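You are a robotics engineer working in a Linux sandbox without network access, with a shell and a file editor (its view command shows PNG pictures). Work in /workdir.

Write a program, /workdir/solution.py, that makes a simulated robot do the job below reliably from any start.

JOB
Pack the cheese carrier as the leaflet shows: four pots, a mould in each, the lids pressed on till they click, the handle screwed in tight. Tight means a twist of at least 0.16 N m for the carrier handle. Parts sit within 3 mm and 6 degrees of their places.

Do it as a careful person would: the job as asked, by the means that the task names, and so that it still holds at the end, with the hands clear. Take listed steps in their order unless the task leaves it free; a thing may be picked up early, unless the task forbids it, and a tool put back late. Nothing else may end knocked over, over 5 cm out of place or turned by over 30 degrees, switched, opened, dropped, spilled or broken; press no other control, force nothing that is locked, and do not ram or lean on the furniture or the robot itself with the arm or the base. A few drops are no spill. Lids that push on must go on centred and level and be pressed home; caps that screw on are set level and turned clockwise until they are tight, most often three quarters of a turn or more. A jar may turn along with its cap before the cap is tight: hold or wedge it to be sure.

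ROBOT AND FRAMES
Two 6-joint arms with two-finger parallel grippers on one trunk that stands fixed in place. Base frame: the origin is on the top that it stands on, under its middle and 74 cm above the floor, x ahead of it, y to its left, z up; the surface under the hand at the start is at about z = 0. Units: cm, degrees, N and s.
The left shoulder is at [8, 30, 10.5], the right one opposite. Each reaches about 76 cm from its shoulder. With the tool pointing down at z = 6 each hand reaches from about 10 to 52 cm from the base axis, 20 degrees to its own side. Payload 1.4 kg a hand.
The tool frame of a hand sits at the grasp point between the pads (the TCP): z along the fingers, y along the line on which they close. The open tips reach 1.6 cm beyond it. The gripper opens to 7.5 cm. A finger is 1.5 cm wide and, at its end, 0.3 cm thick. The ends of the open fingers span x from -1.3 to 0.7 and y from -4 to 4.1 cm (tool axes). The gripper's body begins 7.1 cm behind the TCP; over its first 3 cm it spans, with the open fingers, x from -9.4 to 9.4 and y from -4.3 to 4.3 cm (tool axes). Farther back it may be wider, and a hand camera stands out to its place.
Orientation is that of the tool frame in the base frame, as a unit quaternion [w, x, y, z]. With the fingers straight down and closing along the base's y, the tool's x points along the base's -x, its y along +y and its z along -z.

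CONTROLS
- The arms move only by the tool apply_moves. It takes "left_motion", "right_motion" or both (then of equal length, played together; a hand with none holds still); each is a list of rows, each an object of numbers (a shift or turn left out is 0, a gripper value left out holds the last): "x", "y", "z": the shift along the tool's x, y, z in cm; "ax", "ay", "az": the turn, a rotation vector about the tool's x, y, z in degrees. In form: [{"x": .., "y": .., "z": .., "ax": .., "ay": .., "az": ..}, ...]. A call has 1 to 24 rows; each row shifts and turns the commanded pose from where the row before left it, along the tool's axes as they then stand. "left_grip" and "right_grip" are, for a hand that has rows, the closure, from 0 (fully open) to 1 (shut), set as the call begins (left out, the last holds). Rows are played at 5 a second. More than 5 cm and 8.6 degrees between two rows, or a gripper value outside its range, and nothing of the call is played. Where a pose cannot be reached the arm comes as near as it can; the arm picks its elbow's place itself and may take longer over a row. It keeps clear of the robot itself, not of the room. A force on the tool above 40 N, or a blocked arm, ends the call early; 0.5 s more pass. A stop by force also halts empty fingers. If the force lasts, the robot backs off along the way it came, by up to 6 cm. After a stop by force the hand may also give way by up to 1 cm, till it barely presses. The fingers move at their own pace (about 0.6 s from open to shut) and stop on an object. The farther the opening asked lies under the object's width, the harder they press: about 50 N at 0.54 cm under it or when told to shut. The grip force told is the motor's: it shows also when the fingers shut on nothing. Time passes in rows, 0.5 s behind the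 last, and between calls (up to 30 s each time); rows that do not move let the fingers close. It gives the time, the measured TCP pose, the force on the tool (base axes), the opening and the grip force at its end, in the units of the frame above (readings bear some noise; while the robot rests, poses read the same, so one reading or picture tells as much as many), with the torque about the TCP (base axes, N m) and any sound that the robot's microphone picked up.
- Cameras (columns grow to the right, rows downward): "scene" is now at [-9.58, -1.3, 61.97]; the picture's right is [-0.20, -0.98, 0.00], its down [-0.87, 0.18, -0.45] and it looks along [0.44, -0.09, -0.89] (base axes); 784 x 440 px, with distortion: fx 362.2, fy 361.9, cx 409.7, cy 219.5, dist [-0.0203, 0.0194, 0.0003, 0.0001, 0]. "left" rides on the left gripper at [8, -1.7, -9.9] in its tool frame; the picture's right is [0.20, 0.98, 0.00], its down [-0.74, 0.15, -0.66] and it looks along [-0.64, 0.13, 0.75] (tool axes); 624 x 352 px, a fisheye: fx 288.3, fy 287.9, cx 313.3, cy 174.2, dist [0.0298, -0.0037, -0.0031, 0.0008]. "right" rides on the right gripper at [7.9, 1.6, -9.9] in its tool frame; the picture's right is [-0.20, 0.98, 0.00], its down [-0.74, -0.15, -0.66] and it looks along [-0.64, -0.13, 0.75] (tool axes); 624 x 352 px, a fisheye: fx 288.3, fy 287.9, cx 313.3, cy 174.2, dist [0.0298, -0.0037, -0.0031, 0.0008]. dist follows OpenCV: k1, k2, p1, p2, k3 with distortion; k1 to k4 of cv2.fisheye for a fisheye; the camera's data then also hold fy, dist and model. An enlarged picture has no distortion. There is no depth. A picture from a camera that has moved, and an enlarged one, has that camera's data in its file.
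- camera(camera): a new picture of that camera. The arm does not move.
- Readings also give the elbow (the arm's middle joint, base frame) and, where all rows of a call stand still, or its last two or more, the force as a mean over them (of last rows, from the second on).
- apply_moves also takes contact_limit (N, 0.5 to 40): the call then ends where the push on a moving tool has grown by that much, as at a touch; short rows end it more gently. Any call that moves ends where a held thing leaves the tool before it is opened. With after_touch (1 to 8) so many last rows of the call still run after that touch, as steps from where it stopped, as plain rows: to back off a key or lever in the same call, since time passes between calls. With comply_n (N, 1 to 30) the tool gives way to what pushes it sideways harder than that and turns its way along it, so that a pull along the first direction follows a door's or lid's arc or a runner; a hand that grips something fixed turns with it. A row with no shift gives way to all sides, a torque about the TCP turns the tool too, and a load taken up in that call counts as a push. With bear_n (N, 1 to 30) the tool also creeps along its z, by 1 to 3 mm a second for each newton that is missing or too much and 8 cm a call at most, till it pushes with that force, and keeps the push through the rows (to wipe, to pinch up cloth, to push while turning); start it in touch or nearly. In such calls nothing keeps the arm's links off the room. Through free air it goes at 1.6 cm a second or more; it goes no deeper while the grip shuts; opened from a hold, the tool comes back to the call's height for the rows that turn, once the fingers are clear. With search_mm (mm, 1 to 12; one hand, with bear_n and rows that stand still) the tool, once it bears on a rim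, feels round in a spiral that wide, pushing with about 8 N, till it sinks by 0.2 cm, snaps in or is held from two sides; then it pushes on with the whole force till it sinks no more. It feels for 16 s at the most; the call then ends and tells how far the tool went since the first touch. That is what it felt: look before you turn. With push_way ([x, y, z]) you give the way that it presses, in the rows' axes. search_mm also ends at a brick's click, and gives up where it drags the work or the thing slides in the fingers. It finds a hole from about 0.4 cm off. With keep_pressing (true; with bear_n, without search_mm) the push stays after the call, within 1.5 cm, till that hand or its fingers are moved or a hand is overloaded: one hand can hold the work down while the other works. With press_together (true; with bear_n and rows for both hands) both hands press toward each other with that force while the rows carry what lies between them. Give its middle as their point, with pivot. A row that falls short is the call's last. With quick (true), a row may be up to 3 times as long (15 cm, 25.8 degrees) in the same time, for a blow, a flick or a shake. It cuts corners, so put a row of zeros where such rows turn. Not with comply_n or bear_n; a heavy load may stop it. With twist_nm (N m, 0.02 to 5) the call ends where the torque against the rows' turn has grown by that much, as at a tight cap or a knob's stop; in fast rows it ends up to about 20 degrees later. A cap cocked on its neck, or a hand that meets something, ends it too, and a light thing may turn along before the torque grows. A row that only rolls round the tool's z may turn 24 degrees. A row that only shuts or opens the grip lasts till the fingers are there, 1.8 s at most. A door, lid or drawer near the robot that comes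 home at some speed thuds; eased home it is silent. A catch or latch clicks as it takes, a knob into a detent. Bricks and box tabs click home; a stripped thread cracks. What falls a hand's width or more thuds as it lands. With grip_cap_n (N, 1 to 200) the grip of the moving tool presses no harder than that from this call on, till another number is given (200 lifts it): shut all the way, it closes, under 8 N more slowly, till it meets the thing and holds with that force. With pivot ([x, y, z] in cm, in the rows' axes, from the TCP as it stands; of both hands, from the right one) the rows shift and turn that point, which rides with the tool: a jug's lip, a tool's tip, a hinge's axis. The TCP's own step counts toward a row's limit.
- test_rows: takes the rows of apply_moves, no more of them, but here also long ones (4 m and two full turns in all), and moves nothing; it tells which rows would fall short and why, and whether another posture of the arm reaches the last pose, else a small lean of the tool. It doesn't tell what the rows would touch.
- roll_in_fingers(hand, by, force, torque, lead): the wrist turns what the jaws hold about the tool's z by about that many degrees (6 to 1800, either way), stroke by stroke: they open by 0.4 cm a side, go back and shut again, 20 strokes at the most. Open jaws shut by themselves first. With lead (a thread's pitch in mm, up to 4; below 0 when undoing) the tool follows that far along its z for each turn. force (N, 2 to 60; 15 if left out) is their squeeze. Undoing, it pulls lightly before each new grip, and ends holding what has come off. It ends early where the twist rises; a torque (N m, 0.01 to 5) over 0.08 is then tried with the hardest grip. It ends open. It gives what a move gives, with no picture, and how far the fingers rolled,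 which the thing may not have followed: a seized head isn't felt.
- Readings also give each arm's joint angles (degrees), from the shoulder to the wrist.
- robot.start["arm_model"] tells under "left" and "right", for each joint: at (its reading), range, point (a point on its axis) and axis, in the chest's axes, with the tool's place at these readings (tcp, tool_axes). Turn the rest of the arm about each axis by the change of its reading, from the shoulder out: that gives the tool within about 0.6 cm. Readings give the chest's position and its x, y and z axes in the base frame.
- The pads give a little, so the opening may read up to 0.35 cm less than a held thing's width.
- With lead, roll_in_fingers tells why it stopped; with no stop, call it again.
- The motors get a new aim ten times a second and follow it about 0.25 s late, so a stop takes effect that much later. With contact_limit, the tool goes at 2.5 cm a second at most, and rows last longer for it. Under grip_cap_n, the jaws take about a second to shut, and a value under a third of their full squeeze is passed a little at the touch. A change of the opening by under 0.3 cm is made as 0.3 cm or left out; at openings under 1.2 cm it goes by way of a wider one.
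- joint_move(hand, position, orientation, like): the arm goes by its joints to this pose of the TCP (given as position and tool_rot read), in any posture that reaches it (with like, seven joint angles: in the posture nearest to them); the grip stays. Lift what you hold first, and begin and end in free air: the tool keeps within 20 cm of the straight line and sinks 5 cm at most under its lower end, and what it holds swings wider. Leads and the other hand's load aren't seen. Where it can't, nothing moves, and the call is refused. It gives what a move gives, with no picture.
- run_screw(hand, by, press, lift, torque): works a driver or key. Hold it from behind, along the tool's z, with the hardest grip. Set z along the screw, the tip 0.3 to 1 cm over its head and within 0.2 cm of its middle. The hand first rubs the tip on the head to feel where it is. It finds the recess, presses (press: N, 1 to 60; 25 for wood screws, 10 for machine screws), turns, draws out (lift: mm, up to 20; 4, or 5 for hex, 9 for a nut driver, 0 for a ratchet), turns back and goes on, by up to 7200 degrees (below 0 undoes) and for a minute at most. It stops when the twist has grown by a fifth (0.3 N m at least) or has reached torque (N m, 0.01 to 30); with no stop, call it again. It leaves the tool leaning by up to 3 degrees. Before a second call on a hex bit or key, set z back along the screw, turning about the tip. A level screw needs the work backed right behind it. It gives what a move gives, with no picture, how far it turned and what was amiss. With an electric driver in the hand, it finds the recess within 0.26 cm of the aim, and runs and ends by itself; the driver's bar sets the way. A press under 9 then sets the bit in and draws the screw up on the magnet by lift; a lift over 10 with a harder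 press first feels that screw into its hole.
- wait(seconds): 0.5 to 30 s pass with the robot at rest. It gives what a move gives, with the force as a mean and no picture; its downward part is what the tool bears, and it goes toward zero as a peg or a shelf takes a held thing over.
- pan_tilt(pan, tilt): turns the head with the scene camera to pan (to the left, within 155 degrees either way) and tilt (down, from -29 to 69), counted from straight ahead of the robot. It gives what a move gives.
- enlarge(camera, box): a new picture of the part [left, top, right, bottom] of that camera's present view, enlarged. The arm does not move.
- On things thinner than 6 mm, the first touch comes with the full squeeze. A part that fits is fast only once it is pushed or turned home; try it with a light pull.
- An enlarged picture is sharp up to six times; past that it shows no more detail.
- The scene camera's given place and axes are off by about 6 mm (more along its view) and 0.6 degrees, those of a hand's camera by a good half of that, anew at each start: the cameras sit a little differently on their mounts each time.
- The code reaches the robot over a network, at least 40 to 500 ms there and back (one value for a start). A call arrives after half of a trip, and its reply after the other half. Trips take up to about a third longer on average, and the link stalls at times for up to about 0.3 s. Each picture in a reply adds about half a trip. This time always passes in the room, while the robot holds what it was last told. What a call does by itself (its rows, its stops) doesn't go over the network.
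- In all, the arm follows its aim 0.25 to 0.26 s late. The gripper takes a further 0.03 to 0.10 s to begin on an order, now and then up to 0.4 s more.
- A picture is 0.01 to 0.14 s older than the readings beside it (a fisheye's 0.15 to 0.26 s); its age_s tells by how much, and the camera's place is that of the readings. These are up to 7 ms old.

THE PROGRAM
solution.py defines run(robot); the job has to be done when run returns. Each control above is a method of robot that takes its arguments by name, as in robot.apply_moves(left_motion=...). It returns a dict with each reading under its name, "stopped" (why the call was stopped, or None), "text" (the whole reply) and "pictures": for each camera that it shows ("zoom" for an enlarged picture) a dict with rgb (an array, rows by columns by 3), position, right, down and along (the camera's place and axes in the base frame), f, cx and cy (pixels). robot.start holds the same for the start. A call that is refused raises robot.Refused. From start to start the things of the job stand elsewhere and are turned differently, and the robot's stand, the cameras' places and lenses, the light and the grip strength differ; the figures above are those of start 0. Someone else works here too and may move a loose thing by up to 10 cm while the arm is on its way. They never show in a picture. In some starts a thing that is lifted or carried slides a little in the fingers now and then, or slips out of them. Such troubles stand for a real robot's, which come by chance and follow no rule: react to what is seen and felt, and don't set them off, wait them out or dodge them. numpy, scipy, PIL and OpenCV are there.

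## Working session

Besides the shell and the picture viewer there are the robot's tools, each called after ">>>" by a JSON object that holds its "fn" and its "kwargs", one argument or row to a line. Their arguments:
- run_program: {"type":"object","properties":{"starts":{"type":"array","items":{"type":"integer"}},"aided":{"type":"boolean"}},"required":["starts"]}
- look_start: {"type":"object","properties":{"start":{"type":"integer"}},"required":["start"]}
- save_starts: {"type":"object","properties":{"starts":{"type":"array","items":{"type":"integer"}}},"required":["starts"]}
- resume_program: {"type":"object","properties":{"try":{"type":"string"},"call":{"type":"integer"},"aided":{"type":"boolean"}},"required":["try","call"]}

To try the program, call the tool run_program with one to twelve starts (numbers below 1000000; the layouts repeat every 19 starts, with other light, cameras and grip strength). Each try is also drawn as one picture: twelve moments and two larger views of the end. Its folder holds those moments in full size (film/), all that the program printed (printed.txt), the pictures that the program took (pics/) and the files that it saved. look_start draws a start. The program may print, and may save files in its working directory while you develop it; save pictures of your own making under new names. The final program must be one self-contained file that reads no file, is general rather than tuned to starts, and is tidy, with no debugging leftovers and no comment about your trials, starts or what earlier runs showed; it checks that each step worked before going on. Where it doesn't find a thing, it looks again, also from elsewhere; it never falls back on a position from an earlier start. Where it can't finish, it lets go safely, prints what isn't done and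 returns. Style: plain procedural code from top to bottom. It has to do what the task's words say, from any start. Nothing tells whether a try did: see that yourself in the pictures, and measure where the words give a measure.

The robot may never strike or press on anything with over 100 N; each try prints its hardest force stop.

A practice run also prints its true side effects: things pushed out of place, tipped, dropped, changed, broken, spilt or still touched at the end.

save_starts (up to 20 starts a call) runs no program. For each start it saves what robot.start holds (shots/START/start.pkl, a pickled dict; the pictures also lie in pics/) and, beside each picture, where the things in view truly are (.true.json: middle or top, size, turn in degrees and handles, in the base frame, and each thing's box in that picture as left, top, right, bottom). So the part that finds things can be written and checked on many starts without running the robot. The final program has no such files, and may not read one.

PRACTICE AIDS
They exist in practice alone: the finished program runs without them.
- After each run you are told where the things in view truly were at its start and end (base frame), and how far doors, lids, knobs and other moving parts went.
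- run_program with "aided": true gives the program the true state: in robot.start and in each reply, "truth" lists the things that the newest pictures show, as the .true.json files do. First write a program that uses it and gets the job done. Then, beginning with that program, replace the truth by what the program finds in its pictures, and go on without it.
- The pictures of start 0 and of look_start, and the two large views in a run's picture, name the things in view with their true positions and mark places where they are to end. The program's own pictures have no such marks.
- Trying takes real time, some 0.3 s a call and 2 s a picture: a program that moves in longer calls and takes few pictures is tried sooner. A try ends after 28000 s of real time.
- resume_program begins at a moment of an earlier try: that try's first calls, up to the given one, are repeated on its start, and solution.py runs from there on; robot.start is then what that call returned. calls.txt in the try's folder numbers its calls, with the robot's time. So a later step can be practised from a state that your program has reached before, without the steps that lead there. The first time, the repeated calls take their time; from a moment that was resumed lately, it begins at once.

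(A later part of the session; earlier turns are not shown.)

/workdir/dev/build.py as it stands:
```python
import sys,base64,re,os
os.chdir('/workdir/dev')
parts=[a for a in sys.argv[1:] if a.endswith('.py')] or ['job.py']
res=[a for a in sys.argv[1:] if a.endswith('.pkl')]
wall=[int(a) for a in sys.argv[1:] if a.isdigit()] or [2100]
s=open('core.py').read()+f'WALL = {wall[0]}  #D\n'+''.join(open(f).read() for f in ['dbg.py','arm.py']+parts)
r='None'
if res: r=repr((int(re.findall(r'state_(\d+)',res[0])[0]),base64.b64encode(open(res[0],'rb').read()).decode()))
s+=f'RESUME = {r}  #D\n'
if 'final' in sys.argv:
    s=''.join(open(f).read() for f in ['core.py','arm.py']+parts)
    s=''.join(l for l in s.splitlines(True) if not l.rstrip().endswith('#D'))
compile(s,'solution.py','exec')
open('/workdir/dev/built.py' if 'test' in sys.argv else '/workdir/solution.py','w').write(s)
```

```bash
cd /workdir/dev; cat job.py
```

```text
# ---------------------------------------------------------------- searching

def seat_of(carrier, name, place):
    """The part as it sits at this place of the carrier."""
    return thing(name, carrier["p"] + carrier["R"] @ (PLACES[place] + (PARTS[name]["seat"] if name in PARTS else 0) * UP))


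def on_carrier(item):
    carrier = state["carrier"]
    return np.abs((middle(item) - carrier["p"]) @ carrier["R"])[:2].max() < 9


def find_carrier():
    """Finds the carrier with the head camera, with the arms swung away from it."""
    old = state["carrier"]
    turned = compass(old["R"][:, 0]) if old else 0
    postures = [packed(thing(CARRIER, np.zeros(3), turn([0, 0, turned + a]))) for a in range(-42, 45, 6)]
    for outward, y, half in ((40, 0, 35), (70, 0, 20), (70, -25, 20), (70, 25, 20)):
        for hand in SIDE:
            park(hand, outward)
        centre = np.array([30.0, y, 0.0])
        view = survey(centre, half + 6)
        found = scan(view, postures, centre, (15, half), (1, 1, 0.3, 1, 1, 5), tries=5, step=0.5)
        dbg_show("carrier", view, found[:1])  #D
        if found and found[0]["fit"] > 0.55:
            sight = found[0]["p"] - view["position"]
            place = view["position"] - sight * view["position"][2] / sight[2]
            state["carrier"] = thing(CARRIER, place, turn([0, 0, compass(found[0]["R"][:, 0])]))
            state["left"]["carrier"] = state["right"]["carrier"] = state["carrier"]
            state["carrier lost"] = False
            return
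    raise Trouble("the carrier is not to be seen")


def postures_of(name, fallen):
    """The ways in which a part usually stands or lies, or those in which it may come to rest after a fall."""
    if not fallen:
        ways = [(0, 0)] + [(90, heading) for heading in range(0, 360, 10) if name == "handle"]
        return [resting(name, tilt, heading, 0.4 * UP) for tilt, heading in ways]
    steps = ((0, 360), (22, 60), (45, 36), (67, 24), (88, 15), (115, 30), (143, 30), (180, 360))
    return [resting(name, tilt, heading, height * UP) for height in (0.6, 5.0)
            for tilt, step in steps for heading in range(0, 360, step)]


def note(view, carrier, name, centre, half, fallen=False):
    """Enters the parts of this kind that the picture shows in the list of loose things, and gives them."""
    near = view["position"][2] < 45
    slack = (2, 2, 2, 15, 15, 15) if fallen else (1, 1, 1, 4, 4, 8) if near else (1, 1, 0.3, 2, 2, 8)
    seen = scan(view, postures_of(name, fallen), centre, half, slack, [packed(carrier)], 40 if fallen else 14)
    dbg_show(("fallen_" if fallen else "loose_") + name, view, seen[:6])  #D
    known = [seat_of(carrier, name, place) for kind, place in state["placed"] if kind == name]
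    fresh = []
    for item in seen:
        sight = unit(middle(item) - view["position"])
        is_packed = any(np.linalg.norm(np.cross(middle(item) - middle(other), sight)) < 2 for other in known)
        is_phantom = sum(apart(item, other) < 2 for other in state["phantoms"]) > 1
        if item["fit"] > 0.6 and -2 < lowest(item) < 11 and not is_packed and not is_phantom:
            fresh.append(item)
    state["loose"] = [old for old in state["loose"] if all(apart(old, new) > 3.5 for new in fresh)] + fresh
    return fresh


def search(name):
    """Looks for the parts of this kind: by the head camera past the arm in several places, then by the hand's."""
    hand = PARTS[name]["hand"]
    centre = np.array([29.0, state["carrier"]["p"][1] + 21 * SIDE[hand], 0.0])
    for outward in (40, -25, 90):
        park(hand, outward)
        view = survey(centre, 34)
        for kind in PARTS:
            if PARTS[kind]["hand"] == hand and missing(kind) > 0:
                note(view, state["carrier"], kind, centre, (20, 35))
        if missing(name) > 0 and (name in state["fallen"] or not loose(name)):
            note(view, state["carrier"], name, centre, (20, 35), fallen=True)
        if missing(name) <= 0:
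            return
    for distance, outward in ((30, -50), (30, -10), (30, 30), (30, 70), (18, 50), (18, 0), (18, -50)):
        if missing(name) <= 0 or (loose(name) and name not in state["fallen"]):
            return
        park(hand, outward, distance)
        view = look(hand, WIDEST)
        centre = (pose(hand)[0] + turn([0, 0, SIDE[hand] * outward]) @ [6, 0, 0]) * [1, 1, 0]
        for fallen in (False, True):
            note(view, state[hand]["carrier"], name, centre, (20, 20), fallen)


def straighten(hand, view, item):
    """Uses a part that stands upright on the table to correct the hand's tilt."""
    limit = 4 if state[hand]["levelled"] else 9
    return level(hand, view, item) if tilt_of(item) < limit and not on_carrier(item) else item


def inspect(hand, item):
    """Looks at a loose part and its neighbours with the hand's camera; gives the part as it is found now."""
    name, heading = item["name"], bearing(hand, middle(item))
    distance = max(np.linalg.norm(middle(item)[:2] - arm_foot(hand)) - 2.5, 17)
    height = max(2 * middle(item)[2] - lowest(item) + 3.5, 12.0 if on_carrier(item) else 7.5)
    spot = np.append(arm_foot(hand), height) + turn([0, 0, heading]) @ [distance, 0, 0]
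    lean = next((lean for lean in range(0, 55, 5) if joint_room(hand, spot, leaning(heading, lean)) > 8), 55)
    travel(hand, spot, leaning(heading, lean), OPEN)
    view, carrier, centre = look(hand, WIDE), state[hand]["carrier"], middle(item) * [1, 1, 0]
    if on_carrier(item):
        carrier = sight_carrier(hand, view, [item], 2.0)
    state["loose"] = [other for other in state["loose"] if other is not item]
    fresh = note(view, carrier, name, centre, (15, 15))
    if all(apart(item, other) > 4 for other in fresh):
        found = locate(view, item, [packed(carrier)], 2.5, (1.5, 1.5, 1.5, 12, 12, 12))
        dbg_show("inspect", view, [found])  #D
        if found["fit"] > 0.6 and tinted(view, found, np.zeros((1, 3)))[0]:
            fresh.append(found)
            state["loose"].append(found)
        elif name in state["fallen"] or name == "handle":
            fresh += note(view, carrier, name, centre, (10, 10), fallen=True)
    found = min(fresh, key=lambda other: apart(item, other), default=None)
    if not found or apart(item, found) > 4:
        state["phantoms"].append(item)
        state["searched"] = False
        raise Trouble(f"the {name} is no longer where it was seen")
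    return straighten(hand, view, found)


def sight_carrier(hand, view, others, spread):
    """Finds the carrier in the hand's picture and corrects the hand's tilt by it."""
    for reach in (spread, 3.0):
        carrier = locate(view, packed(state[hand]["carrier"]), others, reach, (1, 1, 1, 3, 3, 4))
        if carrier["fit"] > 0.45:
            state[hand]["carrier"] = level(hand, view, carrier)
            return state[hand]["carrier"]
    dbg_show("nocarrier", view, [carrier])  #D
    state["carrier lost"] = True
    raise Trouble("the carrier is no longer where it was seen")


def sight_held(hand, view):
    """Finds how the held part sits in the fingers, also where it has slid or swung in them."""
    place, axes = pose(hand)
    held = at_tool(state[hand]["held"], place, axes)
    found = locate(view, held, spread=0.7, slack=(1, 1, 1, 6, 6, 6))
    for swing in (0, 12, -12, 25, -25, 40, -40):
        if found["fit"] < 0.7:
            spin = turn(swing * axes[:, 1])
            swung = dict(held, p=place + spin @ (held["p"] - place), R=spin @ held["R"])
            found = max(found, locate(view, swung, spread=1.6, slack=(1, 1, 1, 8, 8, 8)), key=lambda item: item["fit"])
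    if found["fit"] < 0.45:
        dbg_show("noheld", view, [found])  #D
        raise Trouble(f"the {held['name']} in the fingers is not to be made out")
    state[hand]["held"] = in_hand(hand, found)
    return found


# ---------------------------------------------------------------- taking up and putting down

def grip_of(item):
    """Where the part is gripped as it now stands or lies: height on the part, depth on the pad, width."""
    return PARTS[item["name"]]["standing" if tilt_of(item) < 35 else "lying"]


def grasp_pose(item, heading, lean, above=0.0):
    height, depth, _ = grip_of(item)
    axis = item["R"][:, 2]
    axes = (between(UP, axis) if tilt_of(item) < 35 else np.eye(3)) @ leaning(heading, lean)
    return item["p"] + height * axis + above * UP - depth * axes[:, 2], axes


def holding(held, target, axes, above=0.0):
    """The tool pose, nearest to the given axes, that holds the part as the target stands."""
    axes = between(axes @ held["R"][:, 2], target["R"][:, 2]) @ axes
    return target["p"] + above * UP - axes @ held["p"], axes


def reaches(hand, place, axes, above, room=6):
    return joint_room(hand, place, axes) > room and joint_room(hand, place + above * UP, axes) > room / 2


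def choose_heading(hand, item, lean, above, posts):
    """The heading for gripping a standing part that leaves most room, or None where the arm can't do it."""
    options = []
    for roll in (0, 15, -15, 30, -30, 45, -45, 60, -60, 75, -75, 90, -90):
        heading = bearing(hand, item["p"]) + roll
        gap = clearance(hand, *grasp_pose(item, heading, lean), grip_of(item)[2] + 1.5, posts)
        options.append((min(gap, 1.4) - abs(roll) / 120, gap, heading))
    return next((heading for _, gap, heading in sorted(options, reverse=True)
                 if gap > -0.5 and reaches(hand, *grasp_pose(item, heading, lean), above)), None)


def plan_carry(hand, item, place):
    """The least lean, and the two headings, with which the hand both takes the part and sets it in its place."""
    name = item["name"]
    seat, posts = seat_of(state[hand]["carrier"], name, place), obstacles(hand, item)
    if on_carrier(item):
        posts = posts[np.linalg.norm(posts[:, :2] - item["p"][:2], axis=1) > 1.5]
    for lean in range(15, 55, 5):
        onto = choose_heading(hand, seat, lean, PARTS[name]["depth"] + 2.5, posts[:3])
        if name == "handle" and len(stroke_headings(hand, seat, lean)) < 9:
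            continue
        heading = None if onto is None else choose_heading(hand, item, lean, 5.0, posts)
        if heading is not None:
            return lean, heading, onto
    raise Trouble(f"the {name} or its place is out of reach")


def take(hand, item, heading, lean):
    """Comes down on the part after a last look at it, and grips it."""
    name, (height, depth, width) = item["name"], grip_of(item)
    standing, opening = tilt_of(item) < 35, min(width + 1.6, OPEN)
    clear = (PARTS[name]["height"] - height if standing else width / 2) + 1.7 - depth
    travel(hand, *grasp_pose(item, heading, lean, clear + 0.7), opening)
    view = look(hand)
    found = locate(view, item, [packed(state[hand]["carrier"])], 1.3)
    dbg_show("sight", view, [found])  #D
    if found["fit"] < 0.5 or grip_of(found) != grip_of(item):
        raise Trouble(f"the {name} is no longer where it was seen")
    found = straighten(hand, view, found)
    if not standing and tilt_of(found) < 170:
        heading += wrapped(2 * (compass(found["R"][:, 2]) - heading)) / 2
    grasp = grasp_pose(found, heading, lean)
    blocked = move(hand, grasp_pose(found, heading, lean, clear), grasp, pace=1.0, contact_limit=12)
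    if not blocked:
        settle(hand, *grasp, within=0.13, tries=2)
    held = in_hand(hand, found)
    dbg("grasp error", pose(hand)[0] - grasp[0], held["p"])  #D
    if pose(hand)[0][2] - grasp[0][2] > 0.7:
        raise Trouble(f"the fingers met something beside the {name}")
    set_jaws(hand, 0, SQUEEZE)
    if not -0.6 < reading(hand, "grip_width") - width < 0.4:
        raise Trouble(f"the fingers did not close on the {name}")
    state[hand]["held"] = held
    state["loose"] = [other for other in state["loose"] if apart(other, found) > 3.5]
    if tilt_of(found) < 3 and found["p"][2] < 1.8 and not on_carrier(found):
        state[hand]["spots"].append(found["p"])


def release(hand):
    """Opens the fingers just clear of the part and draws them back from it."""
    state[hand]["held"] = None
    set_jaws(hand, min(float(reading(hand, "grip_width")) + 1.7, OPEN))
    place, axes = pose(hand)
    move(hand, (place + 2.2 * UP - 1.5 * axes[:, 2], axes), pace=1.5, rest=1)


def slant(held, lean):
    """The held part's tilt toward the tool's heading when the tool leans so."""
    axis = leaning(0, lean) @ held["R"][:, 2]
    return np.degrees(np.arctan2(axis[0], axis[2]))


def find_rest(hand, held, tilt, posts, suits=None):
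    """A free spot where the hand can put the held part down with this tilt: gives the part there and the tool's axes."""
    lean = wrapped(slant(held, 0) - tilt)
    spots = state[hand]["spots"] + [state[hand]["carrier"]["p"] - [15, 0, 0]]
    spots.sort(key=lambda spot: abs(np.linalg.norm(spot[:2] - arm_foot(hand)) - 28 - lean / 8))
    for roll in (0, 30, -30, 60, -60, 90, -90) if -31 < lean < 76 else ():
        for spot in spots:
            heading = bearing(hand, spot) + roll
            target = resting(held["name"], tilt, heading, spot)
            place, axes = holding(held, target, leaning(heading, lean))
            if (clearance(hand, place, axes, 6.0, posts, held) > 0.8
                    and clearance(hand, place, axes, 6.0, with_floor(posts, spot[2])) > 0.2
                    and reaches(hand, place, axes, 4.0) and (not suits or suits(target))):
                return target, axes
    return None


def put_down(hand, target, axes):
    """Lowers the held part till it touches, and lets go."""
    travel(hand, *holding(state[hand]["held"], target, axes, 3.2))
    view = look(hand, WIDE)
    try:
        held = sight_held(hand, view)
        dbg_show("held", view, [held])  #D
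    except Trouble as trouble:
        print(trouble)
    place, axes = holding(state[hand]["held"], target, pose(hand)[1])
    move(hand, (place + 1.5 * UP, axes))
    for _ in range(3):
        if not move(hand, (place - 2.0 * UP, axes), pace=0.4, contact_limit=7) or pose(hand)[0][2] < place[2] + 1.0:
            break
    dbg("put down error", pose(hand)[0] - place)  #D
    release(hand)
    name, tilt = target["name"], tilt_of(target)
    spot = np.append(middle(target)[:2], lowest(target))
    state["loose"].append(resting(name, 0, 0, spot) if tilt <= PARTS[name]["steady"] + 1 else target)


def lying_grasps(hand, item, posts, leans=(-25, -20, -30, -15, 0, 10, -10, 20, 30, 40)):
    """The headings and leans with which the hand can grip a lying part across its axis."""
    toward = compass(item["R"][:, 2]) if tilt_of(item) < 170 else bearing(hand, item["p"]) + 60
    posts = with_floor(posts, min(lowest(item), 1.0))
    for lean in leans:
        for heading in (toward, toward + 180):
            place, axes = grasp_pose(item, heading, lean)
            if clearance(hand, place, axes, grip_of(item)[2] + 1.2, posts) > 0 and reaches(hand, place, axes, 4.0):
                yield heading, lean


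def plan_righting(hand, item):
    """How to grip a lying part and where to put it so that it stands, or failing that lies better than now."""
    name, tilt, posts = item["name"], tilt_of(item), obstacles(hand, item)
    grasps = list(lying_grasps(hand, item, posts))

    def well_laid(target):
        return any(abs(wrapped(heading - compass(target["R"][:, 2]))) < 1
                   for heading, _ in lying_grasps(hand, target, posts, (-25,)))

    aims = [(aim, None) for aim in (0, 10, 20, 27, 45, 70) if aim <= PARTS[name]["steady"]]
    aims += [(aim, None) for aim in (90, 105, 120) if tilt > aim + 35] + [(143 if name == "lid" else 90, well_laid)]
    for aim, suits in aims:
        for heading, lean in sorted(grasps, key=lambda grasp: abs(grasp[1] - 5)) if suits else grasps:
            place, axes = grasp_pose(item, heading, lean)
            held = dict(item, p=(item["p"] - place) @ axes, R=axes.T @ item["R"])
            side = np.sign(slant(held, lean)) if tilt < 170 else 1
            rest = find_rest(hand, held, side * aim, posts, suits)
            if rest:
                return heading, lean, rest
    raise Trouble(f"the {name} lies where the hand can't right it")


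# ---------------------------------------------------------------- packing

def sight_seat(hand, place, spread):
    """Finds the held part and what it goes onto in one picture; gives the part as it is to sit."""
    view = look(hand)
    held = sight_held(hand, view)
    name = held["name"]
    carrier = sight_carrier(hand, view, [held], spread)
    held, seat = at_tool(state[hand]["held"], *pose(hand)), seat_of(carrier, name, place)
    dbg_show("seat", view, [dict(held, fit=state[hand]["held"]["fit"]), carrier])  #D
    below = seat_of(carrier, PARTS[name]["onto"], place)
    around = dict(carrier, parts=[part for part in carrier["parts"] if np.any(part[1][:2] != PLACES[place, :2])])
    found = locate(view, below, [held, around], 0.25, (0.15, 0.15, 0.05, 0.3, 0.3, 0.3), tries=2)
    dbg("below off", found["p"] - below["p"], found["fit"])  #D
    return thing(name, seat["p"] + (found["p"] - below["p"] if found["fit"] > 0.55 else 0))


def line_up(hand, place, seat):
    """Brings the held part right over the mouth of its seat; gives the seat as last seen."""
    depth = PARTS[seat["name"]]["depth"]
    for _ in range(3):
        hover = holding(state[hand]["held"], seat, pose(hand)[1], depth + 0.8)
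        if joint_room(hand, *hover) < 0:
            raise Trouble(f"the {seat['name']} has turned too far in the fingers")
        move(hand, hover, pace=1.5)
        settle(hand, *hover, within=0.2, tries=1)
        seat = sight_seat(hand, place, 0.6)
        held = at_tool(state[hand]["held"], *pose(hand))
        dbg("hover error", held["p"] - seat["p"] - (depth + 0.8) * UP, held["R"][:2, 2] * 57.3)  #D
        if np.linalg.norm((held["p"] - seat["p"])[:2]) < 0.35 and tilt_of(held) < 3:
            break
    mouth = holding(state[hand]["held"], seat, pose(hand)[1], depth + 0.3)
    move(hand, mouth)
    settle(hand, *mouth, within=0.08)
    dbg("mouth error", pose(hand)[0] - mouth[0])  #D
    return seat


def press_lid(hand, over):
    """Presses the lid ever harder till it clicks; tells whether it did."""
    state["heard"] = ""
    for force in (7, 14, 20, 26, 32):
        press(hand, force, over)
        dbg("press error", force, pose(hand)[0] - over)  #D
        if state["heard"]:
            break
    press(hand, 0)
    return bool(state["heard"])


def insert(hand, place, heading, lean):
    """Carries the held part to the carrier and lowers it into its seat, lining it up anew where it catches."""
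    name = state[hand]["held"]["name"]
    seat, depth = seat_of(state[hand]["carrier"], name, place), PARTS[name]["depth"]
    travel(hand, *holding(state[hand]["held"], seat, leaning(heading, lean), depth + 2.0))
    seat = sight_seat(hand, place, 2.0)
    for _ in range(3):
        seat = line_up(hand, place, seat)
        if name == "handle": dbg_save("over stud")  #D
        goal, axes = holding(state[hand]["held"], seat, pose(hand)[1], {"mould": 0.6, "handle": 0.4}.get(name, -0.1))
        move(hand, (goal, axes), pace=0.6, contact_limit=10)
        dbg("seat error", pose(hand)[0] - goal)  #D
        if name == "lid":
            home = press_lid(hand, goal)
        else:
            home = pose(hand)[0][2] - goal[2] < 0.9 and (name != "handle" or screw_in(hand, lean))
        if home:
            return release(hand)
        rise(hand, max(goal[2] + depth + 1.0 - pose(hand)[0][2], 0.5))
    raise Trouble(f"the {name} does not go into its place")


def review(hand, name, place, fastened):
    """Looks whether the part sits in its place; one that lies near it instead is noted as loose."""
    view = look(hand)
    carrier = sight_carrier(hand, view, [seat_of(state[hand]["carrier"], name, place)], 0.9)
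    seat = seat_of(carrier, name, place)
    found = locate(view, seat, [packed(carrier)], 0.9)
    dbg_show("check", view, [found, carrier])  #D
    dbg("CHECK", name, found["p"] - seat["p"], found["R"][:2, 2] * 57.3)  #D
    if found["fit"] > 0.55 and fastened and np.linalg.norm(found["p"] - seat["p"]) < 0.45 and tilt_of(found) < 6:
        state["placed"].append((name, place))
        return True
    if found["fit"] > 0.7:
        state["loose"].append(found)
    else:
        state["fallen"].add(name)
        state["searched"] = False
    return False


def stroke_headings(hand, seat, lean):
    """The headings, ten degrees apart, through which the hand can turn the seated handle."""
    centre = bearing(hand, seat["p"])
    return [centre + roll for roll in range(60, -61, -10) if joint_room(hand, *grasp_pose(seat, centre + roll, lean)) > 6]


def screw_in(hand, lean):
    raise SystemExit


def recover(hand):
    """Frees the hand after a trouble: what it still holds is put down, and the fingers are drawn clear."""
    if state[hand]["wound"].any():
        press(hand, 0)
    held = state[hand]["held"]
    if held:
        posts = obstacles(hand)
        side = np.sign(slant(held, 20))
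        rest = next(filter(None, (find_rest(hand, held, side * tilt, posts) for tilt in (0, 20, 90, 143))), None)
        if not rest:
            raise Trouble(f"there is no room to put the {held['name']} down")
        put_down(hand, *rest)
    else:
        release(hand)


def free_places(name):
    """The places that still lack this part, the farthest from its arm first."""
    places = [MIDDLE] if name == "handle" else range(4)
    foot = arm_foot(PARTS[name]["hand"])
    return sorted((place for place in places if (name, place) not in state["placed"]),
                  key=lambda place: -np.linalg.norm(seat_of(state["carrier"], name, place)["p"][:2] - foot))


def advance(name):
    """One step toward packing the next part of this kind: finds it, and either rights it or puts it in."""
    hand = PARTS[name]["hand"]
    if state["carrier lost"]:
        find_carrier()
    if missing(name) > 0 and not (state["searched"] and loose(name)):
        search(name)
        state["searched"] = True
    if not loose(name):
        raise Trouble(f"no {name} is to be seen")
    item = inspect(hand, min(loose(name), key=lambda item: (tilt_of(item) < 35, apart(item, state["carrier"]))))
    if tilt_of(item) >= 35:
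        heading, lean, rest = plan_righting(hand, item)
        dbg("RIGHTING", name, item["p"], item["R"][:, 2], heading, lean, rest[0]["p"], rest[0]["R"][:, 2], heading_of(rest[1]), rest[1][:, 2])  #D
        take(hand, item, heading, lean)
        return put_down(hand, *rest)
    places = free_places(name)
    gaps = [apart(item, seat_of(state[hand]["carrier"], name, place)) for place in places]
    place = places[np.argmin(gaps)] if min(gaps) < 3 else places[0]
    if name in ("pot", "mould") and min(gaps) < 0.45 and tilt_of(item) < 6:
        state["loose"] = [other for other in state["loose"] if apart(other, item) > 3.5]
        return state["placed"].append((name, place))
    lean, heading, onto = plan_carry(hand, item, place)
    dbg("PLAN", name, place, item["p"], lean, heading, onto)  #D
    take(hand, item, heading, lean)
    state["aim"] = place
    insert(hand, place, onto, lean)
    if not review(hand, name, place, True):
        raise Trouble(f"the {name} does not sit right")


def pack(name):
    """Packs all parts of one kind; tells whether that worked."""
    hand, state["searched"] = PARTS[name]["hand"], False
    troubled = False
    for _ in range(PARTS[name]["count"] + SPARE_TRIES):
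        if not free_places(name):
            break
        try:
            if troubled:
                recover(hand)
                if state["dropped"]:
                    state["fallen"].add(name)
                    state["dropped"], state["searched"] = None, False
                    seat = seat_of(state[hand]["carrier"], name, state["aim"])
                    if np.linalg.norm((pose(hand)[0] - seat["p"])[:2]) < 5 and review(hand, name, state["aim"], name in ("pot", "mould")):
                        continue
            troubled = False
            advance(name)
            dbg_save(name)  #D
        except Trouble as trouble:
            print("TROUBLE", trouble)
            troubled = True
            dbg_save("trouble")  #D
            state["troubled"] = True  #D
    return not free_places(name)


SPARE_TRIES = 8


def run(robot):
    start = robot.start
    state.update(robot=robot, reading=start, carrier=None, placed=[], loose=[], phantoms=[], fallen=set(), heard="",
                 dropped=None, searched=False, aim=0)
    if not dbg_load():  #D
        state.update(model=start["arm_model"], chest=np.array(start["chest position"]), head=start["pictures"]["scene"])
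        for hand in SIDE:
            state[hand] = dict(skew=np.eye(3), levelled=False, mounts=[], held=None, carrier=None, spots=[], wound=np.zeros(6))
        find_carrier()
    for name in PARTS:
        if not free_places(name): continue  #D
        if not pack(name):
            print("NOT DONE", name)
            break
        if name == "pot":
            park("left")
    park("right")
    dbg_flush()  #D
```

```bash
cd /workdir/dev; python build.py && tail -5 /workdir/solution.py; ls /workdir/runs; du -sh /workdir/runs/*; df -h /workdir
```

```text
        if name == "pot":
            park("left")
    park("right")
    dbg_flush()  #D
RESUME = None  #D
002_start2
003_start16
004_start16
005_start7
006_start7
007_start7
008_start7
1.2M	/workdir/runs/002_start2
9.4M	/workdir/runs/003_start16
6.6M	/workdir/runs/004_start16
11M	/workdir/runs/005_start7
58M	/workdir/runs/006_start7
11M	/workdir/runs/007_start7
2.6G	/workdir/runs/008_start7
Filesystem      Size  Used Avail Use% Mounted on
/dev/vda        252G  4.1G   78G   6% /
```

>>> {"fn": "run_program", "kwargs": {
  "starts": [7,2]
}}

```text
start 7: the program ran to its end; ended at 467 s after 316 calls; force stops 0; side effects: none; picture: runs/009_start7/film.png
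truly, at the start (base frame, cm): cheese carrier middle [32.3, 4.0, 1.9], turned -90.0 degrees; cheese pot middle [39.1, 44.1, 3.1], turned -90.0 degrees; cheese mould middle [39.8, -10.9, 3.2], turned -90.0 degrees; cheese pot middle [39.1, 35.7, 3.1], turned -90.0 degrees; cheese mould middle [39.8, -19.3, 3.2], turned -90.0 degrees; cheese pot middle [37.8, 26.9, 3.1], turned -156.0 degrees; cheese mould middle [39.8, -27.7, 3.2], turned -90.0 degrees; cheese pot middle [39.1, 18.9, 3.1], turned -90.0 degrees; cheese mould middle [39.8, -36.1, 3.2], turned -90.0 degrees; cheese lid middle [31.3, -10.9, 1.7], turned -90.0 degrees; cheese lid middle [31.3, -19.3, 1.7], turned -90.0 degrees; cheese lid middle [31.3, -27.7, 1.7], turned -90.0 degrees; cheese lid middle [31.3, -36.1, 1.7], turned -90.0 degrees; carrier handle middle [23.7, -25.1, 2.1], turned -97.0 degrees; steel tray middle [39.1, 31.5, 0.7], turned -90.0 degrees; steel tray middle [31.8, -23.5, 0.7], turned -90.0 degrees
truly, at the end (base frame, cm): cheese carrier middle [32.3, 4.0, 1.9], turned -90.0 degrees; cheese pot middle [28.0, 8.4, 3.9], turned -164.0 degrees; cheese mould middle [36.8, 8.5, 5.2], turned -67.0 degrees; cheese pot middle [36.7, 8.4, 3.9], turned -136.0 degrees; cheese mould middle [28.1, 8.4, 5.2], turned -55.0 degrees; cheese pot middle [28.0, -0.4, 3.9], turned 156.0 degrees; cheese mould middle [36.9, -0.4, 5.2], turned -51.0 degrees; cheese pot middle [36.8, -0.4, 3.9], turned -117.0 degrees; cheese mould middle [28.0, -0.3, 5.2], turned -27.0 degrees; cheese lid middle [36.8, 8.5, 8.5], turned -75.0 degrees; cheese lid middle [28.1, 8.4, 8.5], turned -61.0 degrees; cheese lid middle [36.9, -0.4, 8.5], turned -53.0 degrees; cheese lid middle [28.0, -0.3, 8.5], turned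 -25.0 degrees; carrier handle middle [23.9, -25.1, 2.0], turned -11.0 degrees; steel tray middle [39.1, 31.5, 0.7], turned -90.0 degrees; steel tray middle [31.8, -23.5, 0.7], turned -90.0 degrees
ion=1 right_grip=0.0 grip_cap_n=200 -> [43.32, 3.91, 13.04] F [1.1, 0.9, 0.2] T [0.02, 0.03, -0.02] w 7.48 0.0  
#309 t=453.3 w=938  right_motion=4 -> [42.88, 3.46, 17.16] F [-0.1, -0.1, 0.1] T [0.04, 0.02, -0.03] w 7.48 0.2  
#310 t=454.3 w=940  right_motion=2 right_grip=0.0 -> [43.22, 0.95, 15.05] F [0.6, 0.0, 0.2] T [0.01, 0.0, 0.02] w 7.48 0.1  
    v311 loose_handle [54.49  9.68  1.89] [ 0.9   0.45 -0.01] fit 0.46/119; [52.96 18.77  1.51] [ 0.55 -0.83  0.04] fit 0.32/128; [31.93 13.69  1.81] [ 0.75 -0.66  0.  ] fit 0.23/31; [35.31  1.61  0.85] [-0.01 -0.04  1.  ] fit 0.19/53; [29.73  4.52  1.77] [ 0.99  0.16 -0.  ] fit 0.16/9; [26.57 10.44  1.86] [ 0.98 -0.17  0.  ] fit 0.00/0
    v311 inspect [48.37  9.03  8.6 ] [-0.52 -0.74  0.43] fit 0.46/96
    v311 fallen_handle [48.69  5.26 11.23] [ 0.8   0.46 -0.39] fit 0.64/72; [46.52 15.49 10.32] [ 0.36 -0.87 -0.34] fit 0.44/99; [42.88  7.67 14.9 ] [ 0.3   0.51 -0.81] fit 0.44/61; [54.26  8.01  8.94] [ 0.31  0.54 -0.78] fit 0.43/120; [49.48 17.82  5.91] [ 0.33 -0.94  0.03] fit 0.39/123; [33.95 -3.34  1.61] [0.22 0.67 0.71] fit 0.38/53
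TROUBLE the handle is no longer where it was seen
SAVED trouble 311
#312 t=456.7 w=947  right_motion=1 right_grip=0.0 grip_cap_n=200 -> [43.22, 0.95, 15.06] F [-0.3, 0.4, 0.2] T [0.01, -0.01, 0.0] w 7.48 0.2  
#313 t=458.1 w=949  right_motion=4 -> [42.6, 0.37, 19.48] F [-1.1, -1.1, -1.1] T [0.01, 0.01, -0.03] w 7.48 0.0  
#314 t=460.8 w=953  right_motion=10 right_grip=0.0 -> [21.07, -2.16, 21.36] F [0.6, -0.2, -0.2] T [-0.01, 0.0, 0.07] w 7.48 0.0  
    v315 loose_handle [31.39  2.77  0.32] [0.03 0.04 1.  ] fit 0.38/69; [35.94 -2.22  1.93] [-0.98  0.21 -0.04] fit 0.37/62; [22.    7.87  1.95] [ 0.5  -0.87 -0.  ] fit 0.16/108; [28.4   3.16  1.76] [0.72 0.69 0.02] fit 0.11/42; [31.88  7.52  1.86] [ 0.77 -0.64  0.  ] fit 0.00/0; [29.51 -3.11  1.86] [0. 1. 0.] fit 0.00/0
    v315 inspect [21.1  -2.03 15.92] [ 0.26  0.5  -0.82] fit 0.57/79
    v315 fallen_handle [24.01  3.09  9.56] [ 0.27  0.52 -0.81] fit 0.53/70; [33.62  3.68  6.2 ] [-0.59 -0.4   0.7 ] fit 0.50/64; [28.18  4.83  5.31] [-0.56 -0.42  0.71] fit 0.42/87; [27.01 -5.65 14.48] [ 0.54  0.24 -0.81] fit 0.38/67; [26.71  9.71  6.66] [ 0.86 -0.5  -0.1 ] fit 0.36/60; [21.47 -6.02 13.77] [ 0.58  0.29 -0.76] fit 0.35/68
TROUBLE the handle is no longer where it was seen
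SAVED trouble 315
NOT DONE handle
#316 t=466.8 w=966  right_motion=20 right_grip=0.0 -> [22.66, -44.07, 17.12] F [0.3, 0.5, -0.5] T [0.01, 0.04, -0.02] w 7.48 0.1

start 2: the program crashed; ended at 2 s after 1 calls; force stops 1, the hardest at 40 N; side effects: none; picture: runs/009_start2/film.png
truly, at the start (base frame, cm): cheese carrier middle [34.3, -15.4, 1.9], turned -91.0 degrees; cheese pot middle [39.1, 24.1, 3.1], turned -90.0 degrees; cheese mould middle [39.8, -30.9, 3.2], turned -90.0 degrees; cheese pot middle [37.7, 15.6, 3.1], turned 31.0 degrees; cheese mould middle [39.8, -39.3, 3.2], turned -90.0 degrees; cheese pot middle [39.1, 7.3, 3.1], turned -90.0 degrees; cheese mould middle [39.8, -47.7, 3.2], turned -90.0 degrees; cheese pot middle [39.1, -1.1, 3.1], turned -90.0 degrees; cheese mould middle [39.8, -56.1, 3.2], turned -90.0 degrees; cheese lid middle [31.3, -30.9, 1.7], turned -90.0 degrees; cheese lid middle [31.3, -39.3, 1.7], turned -90.0 degrees; cheese lid middle [25.4, -48.0, 1.7], turned 92.0 degrees; cheese lid middle [31.3, -56.1, 1.7], turned -90.0 degrees; carrier handle middle [3.5, -49.6, 1.5], turned -100.0 degrees; blue t-shirt middle [56.9, 21.6, 3.3], its own corners (two of the hem, then the upper outer ends) [[50.4, 21.4, 0.1], [55.8, 21.0, 0.1], [60.5, 11.8, 0.1], [51.6, 28.9, 0.1]], the middle of its top edge [63.6, 20.5, 0.2], 18% lying open; steel tray middle [39.1, 11.5, 0.7], turned -90.0 degrees
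truly, at the end (base frame, cm): cheese carrier middle [34.3, -15.4, 1.9], turned -91.0 degrees; cheese pot middle [39.1, 24.1, 3.1], turned -90.0 degrees; cheese mould middle [39.8, -30.9, 3.2], turned -90.0 degrees; cheese pot middle [37.7, 15.6, 3.1], turned 31.0 degrees; cheese mould middle [39.8, -39.3, 3.2], turned -90.0 degrees; cheese pot middle [39.1, 7.3, 3.1], turned -90.0 degrees; cheese mould middle [39.8, -47.7, 3.2], turned -90.0 degrees; cheese pot middle [39.1, -1.1, 3.1], turned -90.0 degrees; cheese mould middle [39.8, -56.1, 3.2], turned -90.0 degrees; cheese lid middle [31.3, -30.9, 1.7], turned -90.0 degrees; cheese lid middle [31.3, -39.3, 1.7], turned -90.0 degrees; cheese lid middle [25.4, -48.0, 1.7], turned 92.0 degrees; cheese lid middle [31.3, -56.1, 1.7], turned -90.0 degrees; carrier handle middle [3.5, -49.6, 1.5], turned -100.0 degrees; coffee jug middle [42.7, 50.0, 23.5], turned 0.0 degrees; radio tuning knob middle [54.9, 44.1, 21.6], turned to 0.0 degrees (shut 0.0, open 270.0)
truly, parts that move: radio tuning knob turns from 0 (shut) to 270 (open) degrees: 0 at the start, 0 to 0 on the way, 0 at the end
#1 t=2.1 w=3  left_motion=10 left_grip=0.0 -> [35.97, 32.09, 15.47] F [2.0, -5.0, -0.1] T [0.15, 0.12, 0.07] w 7.1 0.2 STOP stopped in row 8 (left hand): the force on the tool passed its limit at 40 N (the readings are from after the stop); the commanded pose is now the measured one {'stops so far': '1, the hardest at 40 N'}
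Traceback (most recent call last):
  File "solution.py", line 1186, in run
    find_carrier()
    ~~~~~~~~~~~~^^
  File "solution.py", line 694, in find_carrier
    park(hand, outward)
    ~~~~^^^^^^^^^^^^^^^
  File "solution.py", line 612, in park
    travel(hand, place, leaning(heading, 10), OPEN)
    ~~~~~~^^^^^^^^^^^^^^^^^^^^^^^^^^^^^^^^^^^^^^^^^
  File "solution.py", line 606, in travel
    move(hand, *leave, *stops[1:], *arrive, pace=3.5, swing=8.4, rest=1, opening=opening)
    ~~~~^^^^^^^^^^^^^^^^^^^^^^^^^^^^^^^^^^^^^^^^^^^^^^^^^^^^^^^^^^^^^^^^^^^^^^^^^^^^^^^^^
  File "solution.py", line 475, in move
    raise Trouble(f"a move was cut short ({stopped})")
<run_path>.Trouble: a move was cut short (stopped in row 8 (left hand): the force on the tool passed its limit at 40 N (the readings are from after the stop); the commanded pose is now the measured one)
```

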